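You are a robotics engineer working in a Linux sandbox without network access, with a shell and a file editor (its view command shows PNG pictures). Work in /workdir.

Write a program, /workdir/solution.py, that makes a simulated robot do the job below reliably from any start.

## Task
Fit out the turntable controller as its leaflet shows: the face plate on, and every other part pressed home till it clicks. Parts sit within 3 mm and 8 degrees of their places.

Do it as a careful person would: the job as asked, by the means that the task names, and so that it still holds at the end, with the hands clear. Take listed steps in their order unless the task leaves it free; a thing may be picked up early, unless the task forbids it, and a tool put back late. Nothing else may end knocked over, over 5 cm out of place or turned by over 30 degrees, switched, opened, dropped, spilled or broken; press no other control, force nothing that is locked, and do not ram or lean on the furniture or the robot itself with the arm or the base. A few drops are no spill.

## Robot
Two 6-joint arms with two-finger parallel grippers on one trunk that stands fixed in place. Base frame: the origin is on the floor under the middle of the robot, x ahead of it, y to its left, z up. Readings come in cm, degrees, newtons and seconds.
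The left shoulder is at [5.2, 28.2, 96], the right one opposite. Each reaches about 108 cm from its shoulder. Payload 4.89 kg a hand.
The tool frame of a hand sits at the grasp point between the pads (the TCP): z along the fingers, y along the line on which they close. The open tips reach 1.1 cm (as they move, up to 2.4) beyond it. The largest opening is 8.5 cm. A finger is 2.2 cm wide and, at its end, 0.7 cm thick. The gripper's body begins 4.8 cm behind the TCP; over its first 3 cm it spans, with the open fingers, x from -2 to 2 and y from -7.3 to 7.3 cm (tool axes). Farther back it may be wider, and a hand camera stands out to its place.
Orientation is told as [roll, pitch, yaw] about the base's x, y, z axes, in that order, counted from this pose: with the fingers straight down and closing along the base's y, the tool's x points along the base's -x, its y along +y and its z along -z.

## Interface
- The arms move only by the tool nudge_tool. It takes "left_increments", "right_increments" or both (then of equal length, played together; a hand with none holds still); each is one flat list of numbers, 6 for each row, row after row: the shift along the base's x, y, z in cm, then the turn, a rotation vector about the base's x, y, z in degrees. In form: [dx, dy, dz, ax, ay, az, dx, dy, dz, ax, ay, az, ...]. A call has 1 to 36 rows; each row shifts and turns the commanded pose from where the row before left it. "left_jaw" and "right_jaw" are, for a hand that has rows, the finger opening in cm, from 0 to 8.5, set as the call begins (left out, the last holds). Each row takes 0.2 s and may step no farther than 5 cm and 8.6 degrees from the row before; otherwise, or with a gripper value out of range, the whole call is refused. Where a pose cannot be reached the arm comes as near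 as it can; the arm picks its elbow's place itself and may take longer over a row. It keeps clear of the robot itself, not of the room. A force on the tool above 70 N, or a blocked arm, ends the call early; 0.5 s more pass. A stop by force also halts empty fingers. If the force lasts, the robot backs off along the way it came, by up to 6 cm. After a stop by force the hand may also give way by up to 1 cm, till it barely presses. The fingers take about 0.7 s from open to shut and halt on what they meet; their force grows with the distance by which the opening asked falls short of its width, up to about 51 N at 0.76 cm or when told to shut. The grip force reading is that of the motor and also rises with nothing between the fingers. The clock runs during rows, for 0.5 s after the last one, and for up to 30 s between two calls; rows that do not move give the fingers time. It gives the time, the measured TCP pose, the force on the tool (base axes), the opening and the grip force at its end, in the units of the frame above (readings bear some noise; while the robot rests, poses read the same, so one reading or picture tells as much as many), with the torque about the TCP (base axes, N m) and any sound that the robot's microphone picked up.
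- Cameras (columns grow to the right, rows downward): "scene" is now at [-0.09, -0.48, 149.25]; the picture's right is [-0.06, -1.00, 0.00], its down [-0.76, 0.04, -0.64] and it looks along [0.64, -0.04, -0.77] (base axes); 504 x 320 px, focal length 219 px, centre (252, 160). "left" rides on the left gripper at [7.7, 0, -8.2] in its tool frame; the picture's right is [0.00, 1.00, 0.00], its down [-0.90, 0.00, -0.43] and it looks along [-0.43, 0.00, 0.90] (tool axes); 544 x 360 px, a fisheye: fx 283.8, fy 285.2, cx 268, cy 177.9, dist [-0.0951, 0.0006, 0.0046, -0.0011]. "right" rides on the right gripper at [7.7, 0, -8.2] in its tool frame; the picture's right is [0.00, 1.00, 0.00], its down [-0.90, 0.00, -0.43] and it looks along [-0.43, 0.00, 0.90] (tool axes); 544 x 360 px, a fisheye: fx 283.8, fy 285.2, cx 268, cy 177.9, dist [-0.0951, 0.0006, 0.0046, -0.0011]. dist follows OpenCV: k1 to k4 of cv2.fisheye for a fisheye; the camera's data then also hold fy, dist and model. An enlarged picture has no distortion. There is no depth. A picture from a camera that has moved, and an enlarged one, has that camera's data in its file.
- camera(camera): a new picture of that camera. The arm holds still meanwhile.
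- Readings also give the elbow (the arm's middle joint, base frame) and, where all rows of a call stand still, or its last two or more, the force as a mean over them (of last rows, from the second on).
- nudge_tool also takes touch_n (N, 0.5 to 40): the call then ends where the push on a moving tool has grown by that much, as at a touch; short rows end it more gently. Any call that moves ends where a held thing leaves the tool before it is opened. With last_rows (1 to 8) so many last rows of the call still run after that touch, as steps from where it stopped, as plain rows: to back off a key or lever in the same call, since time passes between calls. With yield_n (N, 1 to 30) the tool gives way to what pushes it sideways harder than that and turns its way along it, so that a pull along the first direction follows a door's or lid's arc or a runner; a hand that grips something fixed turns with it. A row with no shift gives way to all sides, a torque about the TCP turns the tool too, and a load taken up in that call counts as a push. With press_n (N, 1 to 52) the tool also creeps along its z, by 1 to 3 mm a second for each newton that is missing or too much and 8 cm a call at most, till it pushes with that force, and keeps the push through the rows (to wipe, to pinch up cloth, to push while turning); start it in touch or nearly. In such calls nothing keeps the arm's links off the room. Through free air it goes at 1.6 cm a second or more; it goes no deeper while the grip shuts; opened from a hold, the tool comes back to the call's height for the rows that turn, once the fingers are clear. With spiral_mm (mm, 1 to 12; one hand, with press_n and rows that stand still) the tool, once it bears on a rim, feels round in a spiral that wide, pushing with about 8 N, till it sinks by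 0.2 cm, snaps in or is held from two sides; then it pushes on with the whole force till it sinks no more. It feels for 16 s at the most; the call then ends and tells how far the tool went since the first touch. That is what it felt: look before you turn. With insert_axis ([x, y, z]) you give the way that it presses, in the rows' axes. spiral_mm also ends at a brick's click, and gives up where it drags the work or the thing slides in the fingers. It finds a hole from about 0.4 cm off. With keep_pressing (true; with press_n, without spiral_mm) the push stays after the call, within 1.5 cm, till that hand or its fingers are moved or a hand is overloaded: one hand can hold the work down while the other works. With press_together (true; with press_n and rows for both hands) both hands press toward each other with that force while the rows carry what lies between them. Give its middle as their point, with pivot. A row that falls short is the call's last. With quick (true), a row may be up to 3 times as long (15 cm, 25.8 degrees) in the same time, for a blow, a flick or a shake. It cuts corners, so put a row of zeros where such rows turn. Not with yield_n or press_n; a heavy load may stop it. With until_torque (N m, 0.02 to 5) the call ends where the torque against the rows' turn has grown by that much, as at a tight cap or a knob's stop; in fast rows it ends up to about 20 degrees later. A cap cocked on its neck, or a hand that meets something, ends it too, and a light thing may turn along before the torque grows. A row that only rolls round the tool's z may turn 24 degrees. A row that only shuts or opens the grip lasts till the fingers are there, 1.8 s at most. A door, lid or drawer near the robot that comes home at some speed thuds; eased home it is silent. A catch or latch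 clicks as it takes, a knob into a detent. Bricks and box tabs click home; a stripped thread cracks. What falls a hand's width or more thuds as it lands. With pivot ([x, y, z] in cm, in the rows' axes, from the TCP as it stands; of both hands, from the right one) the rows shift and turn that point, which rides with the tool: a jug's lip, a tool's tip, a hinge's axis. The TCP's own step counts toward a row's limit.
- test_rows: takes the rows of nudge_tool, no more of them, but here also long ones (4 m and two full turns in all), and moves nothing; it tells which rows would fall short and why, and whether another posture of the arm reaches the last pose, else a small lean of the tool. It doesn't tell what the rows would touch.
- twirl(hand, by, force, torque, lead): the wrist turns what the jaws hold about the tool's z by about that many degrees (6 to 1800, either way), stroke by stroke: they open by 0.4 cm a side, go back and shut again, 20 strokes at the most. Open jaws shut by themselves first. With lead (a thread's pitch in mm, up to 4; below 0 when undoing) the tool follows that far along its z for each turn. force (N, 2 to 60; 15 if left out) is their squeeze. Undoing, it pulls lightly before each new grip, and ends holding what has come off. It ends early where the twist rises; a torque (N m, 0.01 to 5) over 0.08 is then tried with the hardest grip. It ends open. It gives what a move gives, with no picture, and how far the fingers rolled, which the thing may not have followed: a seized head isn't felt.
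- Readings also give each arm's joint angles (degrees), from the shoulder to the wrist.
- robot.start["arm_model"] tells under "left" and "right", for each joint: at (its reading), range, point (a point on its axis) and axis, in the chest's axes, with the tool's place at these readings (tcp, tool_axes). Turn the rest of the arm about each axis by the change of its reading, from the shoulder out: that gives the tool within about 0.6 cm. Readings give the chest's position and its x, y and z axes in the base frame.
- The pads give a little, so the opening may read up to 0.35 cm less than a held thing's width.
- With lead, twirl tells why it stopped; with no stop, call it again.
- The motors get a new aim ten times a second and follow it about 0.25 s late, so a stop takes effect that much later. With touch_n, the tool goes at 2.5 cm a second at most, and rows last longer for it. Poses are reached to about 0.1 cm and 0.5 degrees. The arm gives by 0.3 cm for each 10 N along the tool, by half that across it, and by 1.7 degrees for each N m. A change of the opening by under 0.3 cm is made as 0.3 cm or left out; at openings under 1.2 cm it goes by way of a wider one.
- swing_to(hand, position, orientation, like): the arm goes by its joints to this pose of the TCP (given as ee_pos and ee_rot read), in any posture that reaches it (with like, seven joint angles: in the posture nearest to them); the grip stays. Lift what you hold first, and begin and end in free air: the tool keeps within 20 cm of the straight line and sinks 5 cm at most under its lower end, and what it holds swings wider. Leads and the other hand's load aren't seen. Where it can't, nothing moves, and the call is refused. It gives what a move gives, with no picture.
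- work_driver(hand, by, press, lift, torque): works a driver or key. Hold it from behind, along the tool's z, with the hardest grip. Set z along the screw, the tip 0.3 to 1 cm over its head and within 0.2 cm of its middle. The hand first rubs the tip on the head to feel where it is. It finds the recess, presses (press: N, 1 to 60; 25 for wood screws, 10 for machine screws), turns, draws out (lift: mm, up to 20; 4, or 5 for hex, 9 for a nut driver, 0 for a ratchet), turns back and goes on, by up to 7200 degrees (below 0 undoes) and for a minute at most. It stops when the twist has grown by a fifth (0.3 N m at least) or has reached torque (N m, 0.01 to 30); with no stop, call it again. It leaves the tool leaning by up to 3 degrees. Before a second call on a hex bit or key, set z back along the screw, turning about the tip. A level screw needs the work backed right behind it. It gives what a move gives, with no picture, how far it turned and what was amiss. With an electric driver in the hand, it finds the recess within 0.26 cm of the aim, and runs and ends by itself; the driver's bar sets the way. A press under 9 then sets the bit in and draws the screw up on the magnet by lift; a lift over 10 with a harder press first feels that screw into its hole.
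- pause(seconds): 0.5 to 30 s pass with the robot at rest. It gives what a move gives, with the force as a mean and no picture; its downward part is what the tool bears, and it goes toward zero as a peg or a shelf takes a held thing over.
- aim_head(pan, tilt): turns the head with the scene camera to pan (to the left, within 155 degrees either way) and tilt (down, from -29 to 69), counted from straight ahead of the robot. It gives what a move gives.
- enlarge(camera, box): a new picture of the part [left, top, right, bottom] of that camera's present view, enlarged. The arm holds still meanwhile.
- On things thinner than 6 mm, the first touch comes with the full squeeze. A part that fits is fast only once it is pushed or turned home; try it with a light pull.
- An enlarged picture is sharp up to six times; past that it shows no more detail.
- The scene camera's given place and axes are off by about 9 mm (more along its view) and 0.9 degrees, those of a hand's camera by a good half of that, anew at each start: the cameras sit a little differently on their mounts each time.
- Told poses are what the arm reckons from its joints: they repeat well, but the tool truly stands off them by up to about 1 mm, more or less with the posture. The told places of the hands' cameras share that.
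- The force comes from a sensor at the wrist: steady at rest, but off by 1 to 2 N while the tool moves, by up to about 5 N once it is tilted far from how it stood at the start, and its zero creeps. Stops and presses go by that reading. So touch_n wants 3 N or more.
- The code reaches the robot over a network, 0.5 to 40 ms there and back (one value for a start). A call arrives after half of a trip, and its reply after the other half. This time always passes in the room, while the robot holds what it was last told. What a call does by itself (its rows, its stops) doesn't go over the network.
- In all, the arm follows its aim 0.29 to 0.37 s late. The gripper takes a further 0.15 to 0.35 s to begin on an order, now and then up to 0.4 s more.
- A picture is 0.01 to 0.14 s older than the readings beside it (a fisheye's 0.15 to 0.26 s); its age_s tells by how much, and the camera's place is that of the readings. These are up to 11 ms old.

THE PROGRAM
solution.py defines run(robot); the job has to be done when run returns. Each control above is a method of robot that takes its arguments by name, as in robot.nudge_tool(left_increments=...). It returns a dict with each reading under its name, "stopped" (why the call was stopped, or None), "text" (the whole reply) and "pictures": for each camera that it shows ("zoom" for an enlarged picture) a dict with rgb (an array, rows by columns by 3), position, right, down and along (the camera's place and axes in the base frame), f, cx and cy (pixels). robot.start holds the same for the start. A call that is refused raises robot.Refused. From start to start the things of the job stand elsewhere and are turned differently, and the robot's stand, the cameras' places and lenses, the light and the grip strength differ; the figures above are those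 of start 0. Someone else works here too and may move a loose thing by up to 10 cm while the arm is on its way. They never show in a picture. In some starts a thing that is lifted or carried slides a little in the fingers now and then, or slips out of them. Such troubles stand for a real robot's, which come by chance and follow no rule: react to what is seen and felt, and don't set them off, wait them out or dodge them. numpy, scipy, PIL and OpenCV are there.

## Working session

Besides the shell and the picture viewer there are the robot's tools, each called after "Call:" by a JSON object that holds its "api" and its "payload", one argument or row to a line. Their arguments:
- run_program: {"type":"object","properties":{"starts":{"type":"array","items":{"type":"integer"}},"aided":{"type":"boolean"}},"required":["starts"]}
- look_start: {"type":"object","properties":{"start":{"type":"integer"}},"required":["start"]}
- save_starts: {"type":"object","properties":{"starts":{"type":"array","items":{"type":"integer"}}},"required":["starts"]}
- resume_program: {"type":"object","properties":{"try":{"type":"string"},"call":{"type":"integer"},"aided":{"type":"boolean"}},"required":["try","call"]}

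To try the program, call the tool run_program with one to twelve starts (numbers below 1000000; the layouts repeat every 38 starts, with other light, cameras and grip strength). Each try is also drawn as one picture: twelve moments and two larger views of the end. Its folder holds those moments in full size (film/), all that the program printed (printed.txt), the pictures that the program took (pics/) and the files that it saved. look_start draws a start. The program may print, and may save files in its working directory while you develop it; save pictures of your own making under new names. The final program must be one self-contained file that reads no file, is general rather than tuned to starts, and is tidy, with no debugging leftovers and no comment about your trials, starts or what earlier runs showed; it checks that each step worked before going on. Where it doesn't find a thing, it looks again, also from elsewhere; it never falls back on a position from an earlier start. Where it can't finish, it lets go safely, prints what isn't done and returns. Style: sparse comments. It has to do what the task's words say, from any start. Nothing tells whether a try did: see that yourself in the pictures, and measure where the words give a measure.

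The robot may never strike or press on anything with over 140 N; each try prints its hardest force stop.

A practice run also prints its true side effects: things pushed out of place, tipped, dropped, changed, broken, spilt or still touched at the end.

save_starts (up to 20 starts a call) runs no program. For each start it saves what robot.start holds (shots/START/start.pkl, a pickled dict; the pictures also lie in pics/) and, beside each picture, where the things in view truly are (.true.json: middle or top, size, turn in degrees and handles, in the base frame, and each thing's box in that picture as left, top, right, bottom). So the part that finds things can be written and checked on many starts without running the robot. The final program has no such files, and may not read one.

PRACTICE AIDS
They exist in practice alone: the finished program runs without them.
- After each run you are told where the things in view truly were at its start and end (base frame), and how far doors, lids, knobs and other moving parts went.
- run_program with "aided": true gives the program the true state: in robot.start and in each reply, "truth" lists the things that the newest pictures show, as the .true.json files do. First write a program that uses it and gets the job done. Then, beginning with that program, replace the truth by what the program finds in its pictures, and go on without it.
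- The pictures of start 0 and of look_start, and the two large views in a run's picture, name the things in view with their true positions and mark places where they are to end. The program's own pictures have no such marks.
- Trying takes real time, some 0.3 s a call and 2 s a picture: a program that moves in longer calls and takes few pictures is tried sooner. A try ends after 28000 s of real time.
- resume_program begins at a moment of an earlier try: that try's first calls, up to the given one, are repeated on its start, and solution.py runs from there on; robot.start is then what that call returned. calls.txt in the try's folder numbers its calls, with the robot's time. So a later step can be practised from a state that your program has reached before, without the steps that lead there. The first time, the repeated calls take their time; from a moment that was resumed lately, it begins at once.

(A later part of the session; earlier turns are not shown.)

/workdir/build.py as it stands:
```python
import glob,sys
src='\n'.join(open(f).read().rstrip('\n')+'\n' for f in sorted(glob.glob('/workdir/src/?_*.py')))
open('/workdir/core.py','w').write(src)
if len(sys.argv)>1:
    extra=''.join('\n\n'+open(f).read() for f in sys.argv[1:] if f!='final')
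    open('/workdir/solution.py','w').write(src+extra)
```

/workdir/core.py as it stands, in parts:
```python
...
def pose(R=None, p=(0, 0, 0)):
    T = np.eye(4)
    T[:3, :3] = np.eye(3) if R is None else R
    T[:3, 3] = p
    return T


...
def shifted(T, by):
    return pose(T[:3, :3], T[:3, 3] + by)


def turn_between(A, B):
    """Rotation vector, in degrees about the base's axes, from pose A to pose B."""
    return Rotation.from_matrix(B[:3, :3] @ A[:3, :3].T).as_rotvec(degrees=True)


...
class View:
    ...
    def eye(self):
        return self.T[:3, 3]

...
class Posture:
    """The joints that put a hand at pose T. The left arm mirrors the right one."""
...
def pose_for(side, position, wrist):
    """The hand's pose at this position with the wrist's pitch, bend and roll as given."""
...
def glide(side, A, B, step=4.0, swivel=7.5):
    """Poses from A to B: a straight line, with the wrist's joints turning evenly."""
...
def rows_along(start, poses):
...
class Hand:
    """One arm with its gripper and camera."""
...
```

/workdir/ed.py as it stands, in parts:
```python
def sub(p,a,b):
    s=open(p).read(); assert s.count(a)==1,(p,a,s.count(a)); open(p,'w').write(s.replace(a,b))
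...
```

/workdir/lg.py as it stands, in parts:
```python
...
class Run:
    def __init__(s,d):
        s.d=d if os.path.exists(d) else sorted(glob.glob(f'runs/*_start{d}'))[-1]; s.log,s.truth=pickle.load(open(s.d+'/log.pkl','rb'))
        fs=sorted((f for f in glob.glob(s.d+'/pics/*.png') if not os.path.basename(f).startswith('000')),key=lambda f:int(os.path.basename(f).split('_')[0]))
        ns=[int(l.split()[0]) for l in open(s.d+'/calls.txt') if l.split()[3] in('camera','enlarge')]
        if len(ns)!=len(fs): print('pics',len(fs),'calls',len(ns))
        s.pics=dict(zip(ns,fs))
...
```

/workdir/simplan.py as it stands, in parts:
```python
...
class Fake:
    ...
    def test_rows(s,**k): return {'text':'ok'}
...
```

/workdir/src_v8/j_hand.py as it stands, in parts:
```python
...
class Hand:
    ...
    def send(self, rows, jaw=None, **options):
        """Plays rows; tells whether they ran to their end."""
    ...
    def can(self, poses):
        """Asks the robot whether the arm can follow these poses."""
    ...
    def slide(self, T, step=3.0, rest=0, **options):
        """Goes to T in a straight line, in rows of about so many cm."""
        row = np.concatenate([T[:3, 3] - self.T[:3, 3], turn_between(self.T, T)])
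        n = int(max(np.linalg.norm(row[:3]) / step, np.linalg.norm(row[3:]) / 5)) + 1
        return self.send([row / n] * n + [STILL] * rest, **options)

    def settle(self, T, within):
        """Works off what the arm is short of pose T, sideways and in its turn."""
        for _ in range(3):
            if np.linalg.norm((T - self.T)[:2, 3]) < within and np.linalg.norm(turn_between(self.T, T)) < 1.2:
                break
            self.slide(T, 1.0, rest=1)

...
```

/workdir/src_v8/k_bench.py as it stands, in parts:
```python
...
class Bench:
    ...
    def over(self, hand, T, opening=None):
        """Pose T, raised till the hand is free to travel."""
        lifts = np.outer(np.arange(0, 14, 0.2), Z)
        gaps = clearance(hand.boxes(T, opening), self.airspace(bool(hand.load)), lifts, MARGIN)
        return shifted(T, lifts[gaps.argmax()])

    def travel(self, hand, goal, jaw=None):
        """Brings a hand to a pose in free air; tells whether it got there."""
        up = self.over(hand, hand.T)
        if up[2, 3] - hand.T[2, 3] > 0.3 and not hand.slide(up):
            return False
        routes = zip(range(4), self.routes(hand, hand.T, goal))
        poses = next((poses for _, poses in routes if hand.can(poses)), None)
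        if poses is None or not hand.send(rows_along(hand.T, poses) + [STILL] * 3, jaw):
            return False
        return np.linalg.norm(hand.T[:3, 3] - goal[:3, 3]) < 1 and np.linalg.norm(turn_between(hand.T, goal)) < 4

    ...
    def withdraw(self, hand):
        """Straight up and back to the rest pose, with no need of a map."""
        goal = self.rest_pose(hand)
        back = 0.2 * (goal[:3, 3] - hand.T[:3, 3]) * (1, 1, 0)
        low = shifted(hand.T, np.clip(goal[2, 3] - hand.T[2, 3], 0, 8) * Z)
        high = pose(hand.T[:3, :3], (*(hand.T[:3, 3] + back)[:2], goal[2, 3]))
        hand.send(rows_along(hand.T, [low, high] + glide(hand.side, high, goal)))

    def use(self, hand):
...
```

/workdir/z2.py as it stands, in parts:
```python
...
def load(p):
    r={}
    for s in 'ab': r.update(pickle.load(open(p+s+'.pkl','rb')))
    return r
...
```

```bash
cd /workdir && python3 build.py final && cmp solution.py solution_030.py; cat src/l_plan.py
```

```text
# ---------------------------------------------------------------- planning a grasp

SHIFTS = np.array([(u, 0, s) for u in np.arange(-1.2, 1.21, 0.15) for s in np.arange(-0.6, 2.41, 0.1)])
LET_GO = 0.7


class Grip:
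    """One way of turning the hand to a part, with all the places where the fingers could then sit."""

    def __init__(self, kind, R, width, along):
        self.width = width
        ends = abs(R[2, 1]) > 0.5
        middle = kind.middle if ends else np.mean(kind.grip) * Z
        half = np.minimum(kind.size / 2, 1.6)
        if ends:
            face = [(x, y, 0) for x in spaced(-half[0], half[0], 0.15) for y in spaced(-half[1], half[1], 0.15)]
            points, cell = 0.7 * np.array(face), 0.008
        elif kind.round:
            points, cell = np.outer(spaced(*kind.grip, 0.05), Z) - middle, 0.065
        else:
            way = np.abs(np.cross(R[:, 1], Z))
            face = [a * way + z * Z for a in spaced(-half @ way, half @ way, 0.15) for z in spaced(*kind.grip, 0.15)]
            points, cell = np.array(face) - middle, 0.0225
        middle, on_pad = middle + along * X, (points @ R)[None] - SHIFTS[:, None]
        area = cell * ((np.abs(on_pad[..., 0]) < 1.0) & (on_pad[..., 2] < -0.03)).sum(1)
        useful = (area > 0.3) & (SHIFTS[:, 2] - ((kind.corners - middle) @ R[:, 2]).min() < 4.2)
        self.shifts = SHIFTS[useful]
        self.cost = 25 / np.minimum(area[useful], 3.5) + 3 * np.abs(self.shifts[:, 0]) + 2 * abs(along)
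        self.G = pose(R, middle - tip_reach(width) * R[:, 2])

    def at(self, i):
        """The tool's pose in the part's frame."""
        return self.G @ pose(p=self.shifts[i])

    def gaps(self, boxes, T, room, enough):
        """For each place of the fingers, how far these boxes of the tool stay from the room with the part at T."""
        tool = T @ self.G
        return clearance(moved(boxes, tool), room, self.shifts @ tool[:3, :3].T, enough)

    def fingers(self, margin):
        return np.vstack([finger_boxes(self.width)[::4], finger_boxes(self.width + margin)])


def grips(kind, up, steepest=66):
    """The grips on a part that come from above; up is the base's z in the part's frame."""
    closings = [X, -X, Y, -Y]
    if kind.round:
        first = unit(np.cross(Z, up)) if abs(up[2]) < 0.99 else X
        closings = [turn(Z, a) @ first for a in range(0, 360, 15)]
    for y in closings + [Z, -Z]:
        width = kind.size[np.abs(y).argmax()]
        if abs(y @ up) < 0.75 and width < 7:
            for a in np.arange(0, 360, 7.5):
                z = turn(y, a) @ (X if abs(y[2]) > 0.5 else -Z)
                if angle(z, -up) < steepest:
                    for along in (0, -4, 4, -8, 8) if kind.size[0] > 10 else (0,):
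                        yield np.column_stack([np.cross(y, z), y, z]), width, along


def pinches(kind, T, R):
    """Where fingers turned by R meet a part at pose T on two roughly opposite spots: cost, tool pose and width."""
    cloud = (carry(T, kind.shape.rows[:, :3]) - carry(T, kind.middle)) @ R
    for u, depth in itertools.product(np.arange(-1.6, 1.7, 0.4), cloud[:, 2].min() + np.arange(0.6, 2.7, 0.25)):
        on = cloud[(np.abs(cloud[:, 0] - u) < 1.1) & (cloud[:, 2] < depth)]
        if len(on) < 10 or not 0.9 < np.ptp(on[:, 1]) < 7:
            continue
        low, high = on[:, 1].min(), on[:, 1].max()
        a, b = on[on[:, 1] < low + 0.2].mean(0), on[on[:, 1] > high - 0.2].mean(0)
        hold = min(depth - max(a[2], b[2]), 1.1 - max(abs(a[0] - u), abs(b[0] - u)), 0.7)
        if hold > 0.2 and angle(b - a, Y) < 35:
            place = np.array([u, (low + high) / 2, depth - tip_reach(high - low)])
            cost = angle(b - a, Y) + 12 / hold + 4 * np.hypot(*(a + b)[::2] / 2)
            yield cost, pose(R, carry(T, kind.middle) + R @ place), high - low


def sides(closing):
    """The sides that a part can be laid on while the fingers close along this line."""
    ways = [X, Y] if abs(closing[2]) > 0.5 else [np.cross(closing, Z)]
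    return ways + [-way for way in ways]


def tight(gap, least, easy, weight):
    """The cost of a narrow gap."""
    return np.where(gap < least, np.inf, weight * np.clip((easy - gap) / (easy - least), 0, 1) ** 2)


def way_out(T):
    """The steepest way up that doesn't drag the fingers across what lies between them."""
    return unit(Z - T[2, 1] * T[:3, 1])


class Move:
    """A hand takes a part by a grasp, with its fingers open by gape, and brings it to a goal pose."""

    def __init__(self, hand, grasp, width, gape, goal, seated=False, rough=False):
        self.hand, self.grasp, self.width, self.gape = hand, grasp, width, gape
        self.goal, self.seated, self.rough = goal, seated, rough


class History:
    """The grips that failed on a part, the spots where it was set down, and how often it was only shifted."""

    def __init__(self):
        self.grips, self.spots, self.shifts = [], [], 0

    def failures(self, R):
        return sum(np.linalg.norm(R - other) < 0.5 for other in self.grips)


class Planner:
    """Finds the move that brings a part to its seat, or else to a better position on the board."""

    def __init__(self, bench, part, seat, history):
        self.bench, self.part, self.kind, self.seat, self.history = bench, part, part.kind, seat, history
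        self.room = np.vstack([bench.ground(), bench.standing()])
        self.clutter = bench.clutter(part)
        self.up = part.T[2, :3]
        self.turns = list(grips(self.kind, self.up))
        self.taken, self.refused = {}, {hand: [] for hand in bench.hands}

    def best(self):
        """The cheapest move that the arm can make. Each stage is worked out only when its turn may have come."""
        def stage(penalty, moves, *arguments):
            yield penalty + 20, None
            yield from ((penalty + max(cost, 20), move) for cost, move in moves(*arguments))

        stands, detour = self.up[2] > 0.9, 130 + 120 * self.history.shifts
        stages = [stage(0, self.to_seat, 0, 16), stage(20, self.to_seat, 16, 39),
                  stage(detour if stands else 50, self.to_board, [Z]),
                  stage(detour + 60 * stands, self.to_board, None), stage(detour + 80, self.to_board, [-Z]),
                  stage(detour + 250, self.pluck)]
        moves = heapq.merge(*stages, key=lambda entry: entry[0])
        return next((move for _, move in moves if move and self.feasible(move)), None)

    def taking(self, n):
        """A grip, and for each place of the fingers the cost of taking the part so and the opening for that."""
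        if n not in self.taken:
            grip, T = Grip(self.kind, *self.turns[n]), self.part.T
            cost, gape = np.full(len(grip.shifts), np.inf), 0
            tool = T @ grip.G
            if len(cost) and any(Posture(hand.side, tool).ok for hand in self.bench.hands):
                base = grip.cost + tight(grip.gaps(HAND_BODY, T, self.room, 2), 0.5, 2, 15)
                base += tight(grip.gaps(HAND_BODY, T, self.clutter, 1), -2, 0.6, 150)
                base += 0.15 * angle(tool[:3, 2], -Z) + 25 * abs(tool[2, 1])
                base += 60 * self.history.failures(tool[:3, :3])
                costs = [base + extra + tight(grip.gaps(grip.fingers(margin), T, self.room, 0.5), 0.04, 0.35, 14)
                         + tight(grip.gaps(grip.fingers(margin), T, self.clutter, 0.6), -1.2, 0.5, 250)
                         for margin, extra in ((1.7, 0), (0.8, 10))]
                cost, gape = np.minimum(*costs), grip.width + np.where(costs[0] <= costs[1], 1.7, 0.8)
            self.taken[n] = grip, cost, gape
        return self.taken[n]

    def reaching(self, hand, T):
        """The cost of a hand's posture at pose T."""
        arm = Posture(hand.side, T)
        if not arm.ok or not Posture(hand.side, shifted(T, 9 * Z)).ok:
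            return np.inf
        return 0.3 * max(abs(arm.wrist[2]) - 140, 0) + max(28 - arm.stretch, arm.stretch - 78, 0)

    def hands_for(self, grasp):
        tool = self.part.T @ grasp
        for hand in self.bench.hands:
            cost = self.reaching(hand, tool)
            if cost < np.inf and clearance(body_boxes(hand.side, tool), self.room)[0] > 0.45:
                yield hand, cost + 12 * (hand is not self.bench.hand), Posture(hand.side, tool).wrist

    def to_seat(self, least, most):
        spins = range(0, 360, 15) if self.kind.round else (0,) if self.part.name == "face plate" else (0, 180)
        options, known = [], {}
        for n, (R, _, along) in enumerate(self.turns):
            lean = angle(R[:, 2], -Z)
            if along or abs(R[2, 1]) > 0.5 or not least <= lean < most or not np.isfinite(self.taking(n)[1]).any():
                continue
            grip, taking, gape = self.taking(n)
            for goal in (self.seat @ pose(turn(Z, spin)) for spin in spins):
                key = tuple(np.round((goal @ grip.G)[:3].ravel(), 2) + 0.0)
                if key not in known:
                    known[key] = (tight(grip.gaps(grip.fingers(LET_GO), goal, self.room, 0.6), 0.1, 0.45, 20)
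                                  + tight(grip.gaps(HAND_BODY, goal, self.room, 2), 0.5, 2, 15))
                cost = taking + known[key] + 1.2 * lean if len(known[key]) == len(taking) else taking + np.inf
                i = cost.argmin()
                if cost[i] < np.inf:
                    options.append((cost[i], grip.at(i), grip.width, gape[i], goal))
        moves, best = [], np.inf
        for cost, grasp, width, gape, goal in sorted(options, key=lambda option: option[0]):
            if len(moves) > 40 and cost > best + 15:
                break
            for hand, effort, wrist in self.hands_for(grasp):
                effort += self.reaching(hand, goal @ grasp)
                effort += 0.02 * np.linalg.norm(wrist - Posture(hand.side, goal @ grasp).wrist)
                effort += 0.01 * np.linalg.norm(wrist - Posture(hand.side, hand.T).wrist)
                if effort < np.inf:
                    moves.append((cost + effort, Move(hand, grasp, width, gape, goal, seated=True)))
                    best = min(best, cost + effort)
        return sorted(moves, key=lambda entry: entry[0])

    def to_board(self, ups):
        """Moves that set the part down on a free spot, with one of these directions upward, or else on its side."""
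        floor, options = box((0, 0, -5), (200, 200, 10)), []
        for n, (R, _, _) in enumerate(self.turns):
            for up in ups or sides(R[:, 1]):
                lean = angle(R[:, 2], -up)
                if lean > 66 or not np.isfinite(self.taking(n)[1]).any():
                    continue
                grip, taking, gape = self.taking(n)
                rest = pose(swing(up, Z))
                rest[:3, 3] = -carry(rest, self.kind.middle) * (1, 1, 0) - lowest(self.kind, rest) * Z
                squat = carry(rest, self.kind.corners)[:, 2].max() < min(self.kind.size[:2]) * 1.3
                cost = taking + 0.15 * lean + tight(grip.gaps(HAND_BODY, rest, floor, 2), 0.5, 2, 15)
                cost += tight(grip.gaps(grip.fingers(0)[:6], rest, floor, 0.5), -0.35 if squat else 0.03, 0.3, 22)
                cost += 40 * self.history.shifts * (up @ self.up > 0.9)
                i = cost.argmin()
                if cost[i] < np.inf:
                    options += [(cost[i] + effort, hand, grip.at(i), grip.width, gape[i], rest, wrist)
                                for hand, effort, wrist in self.hands_for(grip.at(i))]
        spots, yaws = self.free_spots() if options else [], heading(self.bench.board) + np.arange(0, 360, 18)
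        for cost, hand, grasp, width, gape, rest, wrist in sorted(options, key=lambda option: option[0])[:25]:
            goals = []
            for dislike, spot in spots:
                for goal in (pose(turn(Z, yaw), spot) @ rest for yaw in yaws):
                    arm = Posture(hand.side, goal @ grasp)
                    if arm.ok:
                        goals.append((dislike + 0.03 * np.linalg.norm(arm.wrist - wrist), goal))
            goals = (goal for _, goal in sorted(goals, key=lambda entry: entry[0]) if self.lands_clear(goal))
            goals = (goal for goal in goals if self.roomy(hand, goal @ grasp, width + 2) and self.can_go_on(goal))
            for _, goal in zip(range(2), goals):
                yield cost, Move(hand, grasp, width, gape, goal)

    def pluck(self):
        """Moves for a part that leaves no room for a proper grip: it is pinched anyhow and put on a free spot."""
        T, options = self.part.T, []
        if self.part.name == "face plate" and not self.bench.on_chassis(self.part.point):
            return []
        for yaw, lean, roll in itertools.product(range(0, 360, 15), (0, 20, -20), (0, 20, -20)):
            R = upright(yaw, lean) @ turn(X, roll)
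            extra = 0.3 * angle(R[:, 2], -Z) + 60 * self.history.failures(R)
            options += [(cost + extra, tool, width) for cost, tool, width in pinches(self.kind, T, R)]
        goals = [shifted(T, spot - (*self.part.point[:2], lowest(self.kind, T))) for _, spot in self.free_spots()]
        goals, moves = list(filter(self.lands_clear, goals)), []
        for cost, tool, width in sorted(options, key=lambda option: option[0]):
            if len(moves) > 30:
                break
            fingers = moved(finger_boxes(width + 0.5), tool)
            gap = clearance(fingers, self.room, enough=0.5)[0]
            if gap < 0 or clearance(fingers, self.part.boxes())[0] < 0:
                continue
            grasp = inverse(T) @ tool
            for hand, effort, _ in self.hands_for(grasp):
                goal = next((goal for goal in goals if self.roomy(hand, goal @ grasp, width + 2)), None)
                if goal is not None:
                    move = Move(hand, grasp, width, width + 0.5 + gap, goal, rough=True)
                    moves.append((cost + effort + 40 * (0.5 - gap), move))
        return sorted(moves, key=lambda entry: entry[0])

    def spare_place(self, move, origin):
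        """Where to stand a part that would not go in."""
        goals = filter(self.lands_clear, (pose(move.goal[:3, :3], spot) for _, spot in self.free_spots()))
        return next((T for T in goals if self.roomy(move.hand, T @ move.grasp, move.width + 2)), origin)

    def lands_clear(self, goal):
        corners = carry(inverse(self.bench.board) @ goal, np.clip(self.kind.corners, -5.5, 5.5))
        gap = clearance(part_boxes(self.kind, goal), np.vstack([self.clutter, self.room[2:]]))[0]
        return gap > 1 and (np.abs(corners[:, :2]) < np.array(BOARD_SIZE[:2]) / 2 - 0.5).all()

    def roomy(self, hand, T, opening):
        if self.reaching(hand, T) > 4:
            return False
        boxes = hand.boxes(T, opening)
        return clearance(boxes, self.clutter)[0] > 0.6 and clearance(boxes, self.room[2:])[0] > 1.2

    def can_go_on(self, goal):
        """Whether a part that is laid on its side there could next be taken from its top end, to be stood up."""
        if abs(goal[2, 2]) > 0.5:
            return True
        R = upright(np.degrees(np.arctan2(-goal[1, 2], -goal[0, 2])), -35)
        T = pose(R, carry(goal, self.kind.middle) - 2 * R[:, 2])
        return any(self.roomy(hand, T, min(self.kind.size[0] + 2, OPEN)) for hand in self.bench.hands)

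    def free_spots(self):
        """Places on the board with room round them, and how ill each would serve."""
        bench = self.bench
        spots = carry(bench.board, [(x, y, 0) for x in range(-27, 28, 2) for y in range(-11, 12, 2)])
        others = np.vstack([bench.standing(), self.clutter])
        room = clearance(box((0, 0, 1.5), (0.1, 0.1, 1)), others, spots, 9) - min(self.kind.radius, 3)
        base = min((hand.base for hand in bench.hands), key=lambda base: np.linalg.norm(base - self.seat[:3, 3]))
        far = np.linalg.norm((spots - base)[:, :2], axis=1)
        dislike = -3 * np.minimum(room, 5) + 0.5 * np.maximum(np.maximum(far - 82, 38 - far), 0)
        dislike += 0.08 * sum(np.linalg.norm(spots - end, axis=1) for end in (self.part.point, self.seat[:3, 3]))
        for used in self.history.spots:
            dislike += 12 * (np.linalg.norm((spots - used)[:, :2], axis=1) < 4.5)
        chosen = []
        for i in np.argsort(dislike):
            if room[i] > 1.5 and len(chosen) < 14 and all(np.linalg.norm(spots[i] - s) > 4.5 for _, s in chosen):
                chosen.append((dislike[i], spots[i]))
        return chosen

    def feasible(self, move):
        """Whether the arm stays clear on its way down to both ends, and can go from one to the other."""
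        bench, hand = self.bench, move.hand
        take, put = self.part.T @ move.grasp, move.goal @ move.grasp
        ends, refused = np.stack([take, put])[:, :3, :3], self.refused[hand]
        if len(refused) > 12 or any(np.linalg.norm(ends - other) < 0.5 for other in refused):
            return False
        rise = np.array([1.2, 3, 5.5])[:, None]
        for T, opening, way in ((take, move.gape, way_out(take)), (put, move.width + LET_GO, Z)):
            if clearance(body_boxes(hand.side, T), self.room, np.vstack([0 * Z, rise * way])).min() < 0.45:
                return False
            if clearance(moved(finger_boxes(opening), T), self.room, rise * way).min() < 0.05:
                return False
        above = [bench.over(hand, T, OPEN) for T in (take, shifted(put, 4 * Z))]
        across = next(bench.routes(hand, *above), None)
        there = next(bench.routes(hand, bench.over(hand, hand.T), above[0]), None)
        if across is None or there is None:
            return False
        bench.use(hand)
        there = next(bench.routes(hand, bench.over(hand, hand.T), above[0]), there)
        if hand.can(there + [take] * 3 + above[:1] * 3 + across + [put]):
            return True
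        refused.append(ends)
        return False
```

```bash
cd /workdir && cat src/f_room.py; python3 - <<'E'
from lg import *
import collections,re
C=collections.Counter()
for d in sorted(glob.glob('runs/02[2-9]_*')):
    if not os.path.exists(d+'/log.pkl'): continue
    log,_=pickle.load(open(d+'/log.pkl','rb'))
    for e in log:
        if e[0]=='move' and any('out of reach' in x for x in e[11]): print(d,e[1],e[3],e[4],e[6],e[7],e[10],[x[40:200] for x in e[11] if 'out of reach' in x])
        if e[0]=='note' and e[3]=='short': C[re.sub(r'[\d.]+','#',e[4])[:150]]+=1
for k,v in C.most_common(8): print(v,k)
E
```

```text
# ---------------------------------------------------------------- keeping clear

def box(middle, size, T=np.eye(4)):
    """A box as one row: its middle, half sizes and axes, for a frame at pose T."""
    return np.concatenate([carry(T, middle), np.array(size) / 2, T[:3, :3].T.ravel()])[None]


def between(low, high, T=np.eye(4)):
    return box(np.add(low, high) / 2, np.abs(np.subtract(high, low)), T)


def moved(boxes, T):
    axes = boxes[:, 6:].reshape(-1, 3, 3) @ T[:3, :3].T
    return np.hstack([carry(T, boxes[:, :3]), boxes[:, 3:6], axes.reshape(-1, 9)])


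def as_solids(boxes):
    axes = boxes[:, 6:].reshape(-1, 3, 3)
    return [np.column_stack([np.vstack([a, -a]), np.concatenate([a @ b[:3], -a @ b[:3]]) + np.tile(b[3:6], 2)])
            for a, b in zip(axes, boxes)]


def clearance(A, B, shifts=np.zeros((1, 3)), enough=3.0):
    """The least gap between boxes A and boxes B, for each shift of A; negative where they overlap."""
    a, b = A[:, 6:].reshape(-1, 3, 3), B[:, 6:].reshape(-1, 3, 3)
    span_a = (np.abs(a) * A[:, 3:6, None]).sum(1) + np.ptp(shifts, axis=0) / 2 + enough
    span_b = (np.abs(b) * B[:, 3:6, None]).sum(1)
    apart = A[:, None, :3] + (shifts.min(0) + shifts.max(0)) / 2 - B[None, :, :3]
    i, j = np.nonzero((np.abs(apart) < span_a[:, None] + span_b[None]).all(2))
    if not len(i):
        return np.full(len(shifts), enough)
    a, b = a[i], b[j]
    axes = np.concatenate([a, b, np.cross(a[:, :, None], b[:, None]).reshape(-1, 9, 3)], 1)
    length = np.linalg.norm(axes, axis=2)
    axes = axes / np.maximum(length, 0.05)[..., None]
    radius = (np.abs(axes @ a.transpose(0, 2, 1)) * A[i, None, 3:6]).sum(2)
    radius += (np.abs(axes @ b.transpose(0, 2, 1)) * B[j, None, 3:6]).sum(2) + 99 * (length < 0.05)
    offset = axes @ (A[i, :3] - B[j, :3])[..., None] + axes @ shifts.T
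    return np.minimum((np.abs(offset) - radius[..., None]).max(1).min(0), enough)


def finger_boxes(opening):
    y, tip = opening / 2, tip_reach(opening)
    return np.vstack([between((-x, side * (y + inner), tip - top), (x, side * (y + outer), tip - end))
                      for side in (-1, 1) for x, inner, outer, top, end in (
                          (1.1, 0, 0.68, 3.75, 0), (0.75, 0.6, 1.35, 4, 0.55),
                          (1.95, 0.1, 1.45, 7.5, 3.85), (1.4, 1, 3.4, 7.5, 4.4))])


HAND_BODY = np.vstack([between((-2, -7.5, -10.3), (2, 7.5, -4.8)), between((-3.8, -3.8, -19), (3.8, 3.8, -8.8)),
                       between((-5.9, -1.8, -12.7), (-3.4, 1.8, -8.4)), between((3.7, -1, -13.2), (7, 1, -10.5)),
                       box((0, 0, -1.9), (2.9, 2.9, 3.3), CAMERA), between((-4.5, -4.5, -30), (4.5, 4.5, -19))])


def beam(p, q, width):
    return box((0, 0, 0), (width, width, np.linalg.norm(q - p) + width), pose(swing(Z, unit(q - p)), (p + q) / 2))


def body_boxes(side, T):
    """All of a hand at pose T but its fingers, with the wrist and the forearm."""
    arm = Posture(side, T)
    bend = arm.knuckle + SIDE * arm.across
    return np.vstack([moved(HAND_BODY, T), beam(bend, arm.centre, 9), beam(arm.knuckle, bend, 9),
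                      beam(arm.elbow, arm.knuckle, 9)])


def drum(middle, width, height, T):
    return np.vstack([box((0, 0, 0), (width, 0.42 * width, height), T @ pose(turn(Z, a), middle))
                      for a in (0, 45, 90, 135)])


def part_boxes(kind, T):
    return drum(kind.middle, *kind.size[1:], T) if kind.round else box(kind.middle, kind.size, T)


def chassis_boxes(T):
    boxes = [box((0, 0, PCB / 2), (21, 14.4, PCB), T), drum((*CAP_RING, PCB), 3.0, 1.6, T)]
    boxes += [box((*xy, PCB), (*np.add(bore, 0.64), 1.6), T) for xy, bore in BORES.values()]
    boxes += [drum((*xy, PCB), 1.86, 3.5, T) for xy in SHAFTS + (LAMP,)]
    boxes += [box((*xy, 5), (0.7, 0.7, 2.3), T) for xy in SHAFTS] + [box((*LAMP, 5), (1, 1, 1.3), T)]
    return np.vstack(boxes)


BOARD_SIZE = (62.0, 30.0, 0.9)
SHEET = pose(turn(X, -27), (0, -9.65, 0))


def leaflet_boxes(T):
    return np.vstack([between((-21, 0, 0), (21, 6, 29.8), T @ SHEET), between((-21, -3, 0), (21, 9.7, 13), T)])

runs/023_start32 269 left 2 [32.72, -40.57, 85.0] [-0.3, 0.2, -61.0] None ['r as the arm can: row 2 (row 2: the arm would meet the other arm; short by 1.7 cm and 0.0 degrees)']
runs/023_start32 309 left 12 [32.62, -40.43, 80.67] [0.2, 0.0, -60.8] None ["r as the arm can: row 12 (row 12: the arm would meet the robot's body; short by 0.1 cm and 0.0 degrees)"]
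runs/023_start32 311 left 2 [32.55, -40.27, 84.72] [0.1, 0.2, -60.8] None ['r as the arm can: row 2 (row 2: the arm would meet the other arm; short by 1.6 cm and 0.0 degrees)']
runs/023_start32 351 left 12 [32.65, -40.26, 80.71] [0.2, -0.3, -61.1] None ["r as the arm can: row 11 (row 11: the arm would meet the robot's body; short by 0.0 cm and 0.0 degrees)"]
runs/023_start32 353 left 2 [32.5, -40.16, 84.68] [0.1, -0.1, -61.1] None ['r as the arm can: row 2 (row 2: the arm would meet the other arm; short by 1.6 cm and 0.0 degrees)']
runs/023_start32 393 left 12 [32.58, -39.96, 80.7] [0.0, -0.3, -61.0] None ["r as the arm can: row 11 (row 11: the arm would meet the robot's body; short by 0.1 cm and 0.0 degrees)"]
runs/023_start32 395 left 2 [32.44, -39.93, 84.6] [0.0, -0.1, -61.1] None ['r as the arm can: row 2 (row 2: the arm would meet the other arm; short by 1.6 cm and 0.0 degrees)']
runs/023_start32 487 right 27 [26.64, -38.91, 112.64] [-0.1, -24.1, -30.2] None ["ar as the arm can: row 6 (row 6: the arm would meet the robot's body; short by 1.8 cm and 0.0 degrees)"]
runs/023_start32 547 right 27 [27.15, -39.28, 111.76] [-0.2, -24.1, -29.8] None ["ar as the arm can: row 6 (row 6: the arm would meet the robot's body; short by 2.9 cm and 0.0 degrees)"]
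runs/023_start32 610 right 27 [27.27, -39.23, 111.69] [0.3, -24.0, -30.2] None ["ar as the arm can: row 6 (row 6: the arm would meet the robot's body; short by 3.0 cm and 0.0 degrees)"]
runs/024_start34 753 left 2 [35.04, -41.09, 84.59] [-0.2, -0.2, -28.0] None ['r as the arm can: row 2 (row 2: the arm would meet the other arm; short by 2.2 cm and 0.0 degrees)']
runs/024_start34 791 left 2 [34.88, -41.04, 84.11] [-0.1, -0.1, -27.8] None ['r as the arm can: row 2 (row 2: the arm would meet the other arm; short by 2.6 cm and 0.0 degrees)']
runs/024_start34 829 left 2 [34.92, -41.03, 84.25] [-0.1, -0.3, -28.0] None ['r as the arm can: row 2 (row 2: the arm would meet the other arm; short by 2.5 cm and 0.0 degrees)']
runs/024_start34 866 left 2 [34.94, -41.0, 84.46] [0.0, -0.1, -28.0] None ['r as the arm can: row 2 (row 2: the arm would meet the other arm; short by 2.3 cm and 0.0 degrees)']
runs/024_start34 903 left 2 [34.94, -40.9, 84.61] [0.1, -0.2, -28.1] None ['r as the arm can: row 2 (row 2: the arm would meet the other arm; short by 2.1 cm and 0.0 degrees)']
runs/024_start34 940 left 2 [34.78, -41.01, 84.24] [-0.2, -0.1, -28.1] None ['r as the arm can: row 2 (row 2: the arm would meet the other arm; short by 2.5 cm and 0.0 degrees)']
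runs/024_start34 985 left 2 [34.77, -41.04, 84.12] [-0.3, -0.1, -28.0] None ['r as the arm can: row 2 (row 2: the arm would meet the other arm; short by 2.6 cm and 0.0 degrees)']
runs/024_start34 1022 left 2 [34.76, -40.96, 84.21] [0.3, -0.5, -27.9] None ['r as the arm can: row 2 (row 2: the arm would meet the other arm; short by 2.5 cm and 0.0 degrees)']
runs/024_start34 1067 left 2 [34.6, -41.1, 83.7] [0.0, -0.1, -28.1] None ['r as the arm can: row 1 (row 1: the arm would meet the other arm; short by 0.4 cm and 0.0 degrees)']
runs/024_start34 1112 left 2 [34.62, -41.07, 83.67] [-0.3, -0.1, -28.0] None ['r as the arm can: row 1 (row 1: the arm would meet the other arm; short by 0.4 cm and 0.0 degrees)']
runs/024_start34 1157 left 2 [34.62, -41.03, 83.68] [-0.1, 0.3, -27.9] None ['r as the arm can: row 1 (row 1: the arm would meet the other arm; short by 0.4 cm and 0.0 degrees)']
runs/024_start34 1201 left 2 [34.63, -41.12, 83.66] [0.2, -0.3, -28.1] None ['r as the arm can: row 1 (row 1: the arm would meet the other arm; short by 0.4 cm and 0.0 degrees)']
runs/024_start34 1615 right 17 [29.95, -52.76, 93.16] [-0.8, -23.2, 33.1] None ["ar as the arm can: row 14 (row 14: the arm would meet the robot's body; short by 0.2 cm and 3.0 degrees)"]
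runs/024_start34 1710 right 15 [30.02, -47.97, 110.82] [0.1, -24.1, -59.8] None ["ar as the arm can: row 6 (row 6: the arm would meet the robot's body; short by 3.8 cm and 0.0 degrees)"]
runs/025_start37 641 left 22 [91.44, -1.28, 93.06] [-0.4, -24.0, 30.3] None ['r as the arm can: row 2 (row 2: joint 3 at its end (1 is at the shoulder); short by 1.9 cm and 0.0 degrees)']
runs/029_start1543 553 right 3 [64.5, 14.31, 83.92] [0.2, 61.9, 151.8] None ["ar as the arm can: row 3 (row 3: the arm would meet the robot's body; short by 2.0 cm and 0.0 degrees)"]
201 right hand would fall short: row #, # (row #: the arm would meet the robot's body; short by # cm and # degrees; no clear posture reaches the last pose
171 right hand would fall short: row #, #, # (row #: the arm would meet the robot's body; short by # cm and # degrees; no clear posture reaches the last p
115 right hand would fall short: row # (row #: the arm would meet the robot's body; short by # cm and # degrees; no clear posture reaches the last pose fr
72 left hand would fall short: row #, #, #, #, # (row #: the arm would meet the other arm; short by # cm and # degrees; another posture of the arm reache
60 right hand would fall short: row #, #, #, # (row #: the arm would meet the robot's body; short by # cm and # degrees; no clear posture reaches the las
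50 left hand would fall short: row #, # (row #: the arm would meet the other arm; short by # cm and # degrees; no clear posture reaches the last pose fro
49 left hand would fall short: row #, #, #, #, #, # (row #: the arm would meet the other arm; short by # cm and # degrees; another posture of the arm rea
24 left hand would fall short: row #, #, #, # (row #: the arm would meet the other arm; short by # cm and # degrees; another posture of the arm reaches t
```

```bash
cd /workdir && cat > x_esc.py <<'E'
def run(robot):
    robot.start.setdefault("pictures", {})
    for s in ("left", "right"):
        robot.start["pictures"].setdefault(s, None)
    h = Hand(robot, "right"); T = h.T; print(Posture("right", T).wrist.round(1))
    def t(U):
        row = [*(U[:3, 3] - T[:3, 3]), *turn_between(T, U)]
        x = robot.test_rows(right_increments=row)["text"]
        m = re.search(r"short by ([\d.]+) cm and ([\d.]+)", x)
        return "ok" if "short" not in x else m.group(1) + "/" + m.group(2)
    for n, v in (("x", X), ("y", Y), ("z", Z)):
        print(n, t(shifted(T, 3 * v)), t(shifted(T, -3 * v)))
    w = Posture("right", T).wrist
    for i, n in enumerate(("pitch", "bend", "roll")):
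        for up in (0, 3, 8):
            print(n, up, [(d, t(pose_for("right", T[:3, 3] + up * Z, w + d * np.eye(3)[i]))) for d in (-20, -8, -3, 3, 8, 20)])
    for up in (3, 8):
        print("straighten", up, [(s, t(pose_for("right", T[:3, 3] + up * Z, w * (1 - s, 1 - s, 1)))) for s in (0.03, 0.1, 0.25, 0.5, 1)])
    print("map: bend rows, roll columns, 8 cm up")
    for b in (-68, -64, -60, -56, -52, -48, -40):
        print(b, [t(pose_for("right", T[:3, 3] + 8 * Z, np.array([w[0], b * np.sign(-w[1]), r]))) for r in np.sign(w[2]) * np.array([30, 60, 75, 90, 105, 120])])
E
python3 build.py x_esc.py
```

```text
(no output)
```

Call:
{"api": "resume_program", "payload": {
  "try": "runs/030_start2048",
  "call": 504
}}

```text
start 2048: the program ran to its end; ended at 751 s after 112 calls; force stops 0; side effects: none; picture: runs/033_start2048/film.png
truly, at the start (base frame, cm): controller chassis middle [46.3, -40.8, 78.0], turned -88.0 degrees; face plate middle [34.1, -22.2, 75.6], turned -88.0 degrees; orange relay middle [53.4, -22.1, 76.0], turned 7.0 degrees; fuse carrier middle [33.0, -52.9, 75.5], turned -96.0 degrees; fuse carrier middle [39.2, -68.1, 75.5], turned -149.0 degrees; short terminal plug middle [34.4, -36.2, 75.5], turned 112.0 degrees; long terminal plug middle [56.0, -28.6, 75.5], turned 49.0 degrees; timer module middle [51.1, -56.3, 75.6], turned 131.0 degrees; round capacitor middle [40.0, -18.9, 76.1], turned 15.0 degrees; fluted knob middle [31.5, -64.0, 75.7], turned -18.0 degrees; fluted knob middle [29.7, -48.2, 75.7], turned -42.0 degrees; red lamp lens middle [56.4, -68.1, 75.7], turned -63.0 degrees; blue work board middle [44.3, -40.8, 74.4], turned -88.0 degrees; controller leaflet middle [73.6, -57.6, 87.3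], turned -93.0 degrees; purple cloth middle [70.2, -13.8, 75.6], its own corners [[71.8, -1.6, 74.1], [76.5, -14.1, 74.1], [63.2, -21.0, 74.1], [61.4, -18.3, 74.1]], 26% lying open
truly, at the end (base frame, cm): controller chassis middle [46.4, -40.8, 78.0], turned -88.0 degrees; face plate middle [34.1, -22.2, 75.6], turned -88.0 degrees; orange relay middle [50.7, -33.3, 79.8], turned 93.0 degrees; fuse carrier middle [51.2, -47.5, 79.0], turned -87.0 degrees; fuse carrier middle [51.0, -42.9, 79.0], turned -87.0 degrees; short terminal plug middle [46.5, -33.4, 78.9], turned 92.0 degrees; long terminal plug middle [52.8, -21.9, 76.1], turned 38.0 degrees; timer module middle [51.1, -56.3, 75.6], turned 131.0 degrees; round capacitor middle [50.9, -38.0, 79.7], turned -108.0 degrees; fluted knob middle [31.5, -64.0, 75.7], turned -18.0 degrees; fluted knob middle [29.7, -48.2, 75.7], turned -42.0 degrees; red lamp lens middle [56.4, -68.1, 75.7], turned -63.0 degrees; purple cloth middle [70.2, -13.8, 75.6], its own corners [[71.8, -1.6, 74.1], [76.5, -14.1, 74.1], [63.2, -21.0, 74.1], [61.4, -18.3, 74.1]], 26% lying open; blue work board middle [44.4, -40.9, 74.4], turned -88.0 degrees; controller leaflet middle [73.6, -57.6, 87.3], turned -93.0 degrees
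[  7.6  63.8 -96.8]
x 3.0/0.0 ok
y ok ok
z 3.0/0.0 ok
pitch 0 [(-20, '0.0/20.0'), (-8, '0.0/8.0'), (-3, '0.0/3.0'), (3, 'ok'), (8, 'ok'), (20, 'ok')]
pitch 3 [(-20, '3.0/20.0'), (-8, '3.0/8.0'), (-3, '3.0/3.0'), (3, 'ok'), (8, 'ok'), (20, 'ok')]
pitch 8 [(-20, '8.0/20.0'), (-8, '8.0/8.0'), (-3, '8.0/4.0'), (3, '8.0/4.0'), (8, 'ok'), (20, 'ok')]
bend 0 [(-20, 'ok'), (-8, 'ok'), (-3, 'ok'), (3, '0.0/3.0'), (8, '0.0/8.0'), (20, '0.0/20.0')]
bend 3 [(-20, 'ok'), (-8, 'ok'), (-3, 'ok'), (3, '3.0/3.0'), (8, '3.0/8.0'), (20, '3.0/20.0')]
bend 8 [(-20, 'ok'), (-8, 'ok'), (-3, 'ok'), (3, '8.0/2.0'), (8, '8.0/8.0'), (20, '8.0/20.0')]
roll 0 [(-20, '0.0/20.0'), (-8, '0.0/8.0'), (-3, '0.0/3.0'), (3, 'ok'), (8, 'ok'), (20, 'ok')]
roll 3 [(-20, '3.0/20.0'), (-8, '3.0/8.0'), (-3, '3.0/3.0'), (3, 'ok'), (8, 'ok'), (20, 'ok')]
roll 8 [(-20, '8.0/20.0'), (-8, '8.0/8.0'), (-3, '8.0/2.0'), (3, '7.9/2.0'), (8, 'ok'), (20, 'ok')]
straighten 3 [(0.03, 'ok'), (0.1, 'ok'), (0.25, 'ok'), (0.5, 'ok'), (1, 'ok')]
straighten 8 [(0.03, 'ok'), (0.1, 'ok'), (0.25, 'ok'), (0.5, 'ok'), (1, 'ok')]
map: bend rows, roll columns, 8 cm up
-68 ['ok', 'ok', '8.0/22.0', '8.0/8.0', '8.0/10.0', '8.0/24.0']
-64 ['ok', 'ok', 'ok', 'ok', '8.0/8.0', '8.0/23.0']
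-60 ['ok', 'ok', 'ok', 'ok', 'ok', '8.0/23.0']
-56 ['ok', 'ok', 'ok', 'ok', 'ok', 'ok']
-52 ['ok', 'ok', 'ok', 'ok', 'ok', 'ok']
-48 ['ok', 'ok', 'ok', 'ok', 'ok', 'ok']
-40 ['ok', 'ok', 'ok', 'ok', 'ok', 'ok']
```

```bash
cd /workdir && python3 build.py final
```

```text
(no output)
```

```bash
cd /workdir && python3 - <<'E'
from ed import *
sub('src/j_hand.py','''    def settle(self, T, within):''','''    def rise(self, by):
        """Shifts upward; where the arm would meet itself, the wrist straightens. Tells whether it ran unhindered."""
        top = shifted(self.T, by)
        free = self.slide(top)
        for keep in (0.9, 0.7):
            if free and top[2, 3] - self.T[2, 3] > 0.5:
                straighter = pose_for(self.side, top[:3, 3], Posture(self.side, self.T).wrist * (keep, keep, 1))
                free = not self.can([straighter]) or self.slide(straighter)
        return free

    def settle(self, T, within):''')
sub('src/k_bench.py','''        up = self.over(hand, hand.T)
        if up[2, 3] - hand.T[2, 3] > 0.3 and not hand.slide(up):
            return False
''','''        lift = self.over(hand, hand.T)[2, 3] - hand.T[2, 3]
        if lift > 0.3 and not hand.rise(lift * Z):
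            return False
''')
sub('src/k_bench.py','''        back = 0.2 * (goal[:3, 3] - hand.T[:3, 3]) * (1, 1, 0)
        low = shifted(hand.T, np.clip(goal[2, 3] - hand.T[2, 3], 0, 8) * Z)
        high = pose(hand.T[:3, :3], (*(hand.T[:3, 3] + back)[:2], goal[2, 3]))
        hand.send(rows_along(hand.T, [low, high] + glide(hand.side, high, goal)))
''','''        hand.rise(np.clip(goal[2, 3] - hand.T[2, 3], 0, 8) * Z)
        hand.rise((goal - hand.T)[:3, 3] * (0.2, 0.2, 1))
        if hand.T[2, 3] > goal[2, 3] - 10:
            hand.send(rows_along(hand.T, glide(hand.side, hand.T, goal)))
''')
E
python3 build.py; sed -n 1,75p src/b_shape.py; grep -n "def changes" -A48 src/i_find.py
```

```text
# ---------------------------------------------------------------- shapes

class Shape:
    """Edge samples to match in pictures, and convex solids that hide what lies behind them.

    A sample holds a point, its tangent, the normals of its two faces, the edge's rounding,
    and whether it also shows as a crease when both faces are in view.
    """

    def __init__(self, step=0.2):
        self.step = step
        self.rows = np.zeros((0, 14))
        self.solids = []
        self.corners = []

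    def add(self, points, tangent, a, b, rounding=0.0, crease=True):
        n = len(points)
        columns = [np.broadcast_to(v, (n, 3)) for v in (points, tangent, a, b)]
        self.rows = np.vstack([self.rows, np.hstack(columns + [np.tile([rounding, crease], (n, 1))])])
        return self

    def line(self, p, q, a, b=None, rounding=0.0, crease=True):
        p, q = np.array(p, float), np.array(q, float)
        length = np.linalg.norm(q - p)
        points = p + np.outer(spaced(0, length, self.step), unit(q - p))
        return self.add(points, unit(q - p), a, a if b is None else b, rounding, crease)

    def frame(self, middle, size, a, b=None, rounding=0.0):
        """A level rectangle; its face normals are given as (outward, upward)."""
        b = a if b is None else b
        for out, along in ((X, Y), (-X, Y), (Y, X), (-Y, X)):
            mid = np.array(middle) + out * (np.abs(out[:2]) @ size / 2 - rounding)
            half = along * (along[:2] @ size / 2 - rounding)
            self.line(mid - half, mid + half, unit(a[0] * out + a[1] * Z), unit(b[0] * out + b[1] * Z), rounding)
        return self

    def ring(self, middle, radius, a, b=None, rounding=0.0, crease=True):
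        """A level circle; its face normals are given as (outward, upward)."""
        b = a if b is None else b
        t = spaced(0, 2 * np.pi, min(0.4, self.step / radius))
        out = np.stack([np.cos(t), np.sin(t), 0 * t], 1)
        return self.add(np.array(middle) + (radius - rounding) * out, np.cross(Z, out),
                        unit(a[0] * out + a[1] * Z), unit(b[0] * out + b[1] * Z), rounding, crease)

    def block(self, xy, size, low, high, rounding=0.0, under=True):
        x, y = xy
        self.frame((x, y, high - rounding), size, (1, 0), (0, 1), rounding)
        if under:
            self.frame((x, y, low + rounding), size, (1, 0), (0, -1), rounding)
        for i in (-1, 1):
            for j in (-1, 1):
                c = (x + i * (size[0] / 2 - rounding), y + j * (size[1] / 2 - rounding))
                self.line((*c, low + rounding), (*c, high - rounding), i * X, j * Y, rounding)
        return self.solid_box((x, y, (low + high) / 2), (*size, high - low), rounding / 2)

    def rod(self, xy, radius, low, high, rounding=0.0):
        """The two side outlines of an upright cylinder."""
        axis = np.array([(*xy, z) for z in spaced(low + rounding, high - rounding, self.step)])
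        for side in (Z, -Z):
            self.add(axis, side, 0 * Z, 0 * Z, radius)
        t = np.arange(16) * np.pi / 8
        out = np.stack([np.cos(t), np.sin(t), 0 * t], 1)
        reach = out[:, :2] @ xy + 0.97 * radius - rounding / 2 - 0.02
        caps = [[0, 0, 1, high - rounding / 2 - 0.02], [0, 0, -1, -low - rounding / 2 - 0.02]]
        self.solids.append(np.vstack([np.column_stack([out, reach]), caps]))
        self.corners.append(np.vstack([radius * out + (*xy, z) for z in (low, high)]))
        return self

    def solid_box(self, middle, size, shrink=0.0):
        normals = np.vstack([np.eye(3), -np.eye(3)])
        half = np.array(size) / 2
        self.solids.append(np.column_stack([normals, normals @ middle + np.tile(half, 2) - shrink - 0.02]))
        self.corners.append(middle + half * np.array([(i, j, k) for i in (-1, 1) for j in (-1, 1) for k in (-1, 1)]))
        return self
234:def changes(before, after):
235-    """How a view differs from an earlier one from the same station: 1 where it may be by a shadow, else 2."""
236-    marks = [(x, y, RIM) for x in (-10, 10) for y in (-7, 7)]
237-    H = cv2.getPerspectiveTransform(*(np.float32(v.project(carry(v.chassis, marks))) for v in (before, after)))
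238-    old = cv2.warpPerspective(before.soft, H, tuple(after.size.tolist()), borderMode=cv2.BORDER_REPLICATE)
239-    old, new = old * np.median((after.soft + 4) / (old + 4), axis=(0, 1)), after.soft
240-    nearest = np.clip(new, cv2.erode(old, None), cv2.dilate(old, None))
241-    changed = np.abs(np.log((new + 12) / (nearest + 12))).max(2) > 0.13
242-    shadow = ((new < old) & (new > 0.35 * old)).all(2) & (np.linalg.norm(tint(new) - tint(old), axis=2) < 0.2)
243-    news = np.uint8(changed) + (changed & ~shadow)
244-    size = 2 * int(0.2 * after.scale(after.chassis[:3, 3])) + 1
245-    news = cv2.morphologyEx(news, cv2.MORPH_OPEN, np.ones((3, 3), np.uint8))
246-    return cv2.morphologyEx(news, cv2.MORPH_CLOSE, np.ones((size, size), np.uint8))
247-
248-
249-def fallen_at(colour, views, chassis):
250-    """The place on or beside the chassis at which the views agree on something new of this colour, or None."""
251-    grid = np.mgrid[-15:15.1:0.3, -12:12.1:0.3, 0.7:6.8:0.55].reshape(3, -1).T
252-    over = (np.abs(grid[:, :2]) < (11, 7.7)).all(1)
253-    grid = carry(chassis, grid[np.where(over, grid[:, 2] > PCB + 0.4, grid[:, 2] < 2)])
254-    votes = np.zeros(len(grid))
255-    for view in views:
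256-        scale = view.scale(chassis[:3, 3])
257-        mask = sum(0.5 * colour_mask(view, colour, scale, strict) for strict in (False, True))
258-        pixels = view.project(grid)
259-        column, row = np.int32(np.clip(pixels, 0, view.size - 1)).T
260-        votes += np.sqrt(cv2.GaussianBlur(mask, (0, 0), 0.5 * scale)[row, column]) * view.shows(pixels) / len(views)
261-    return grid[votes.argmax()] if votes.max() > 0.45 else None
```

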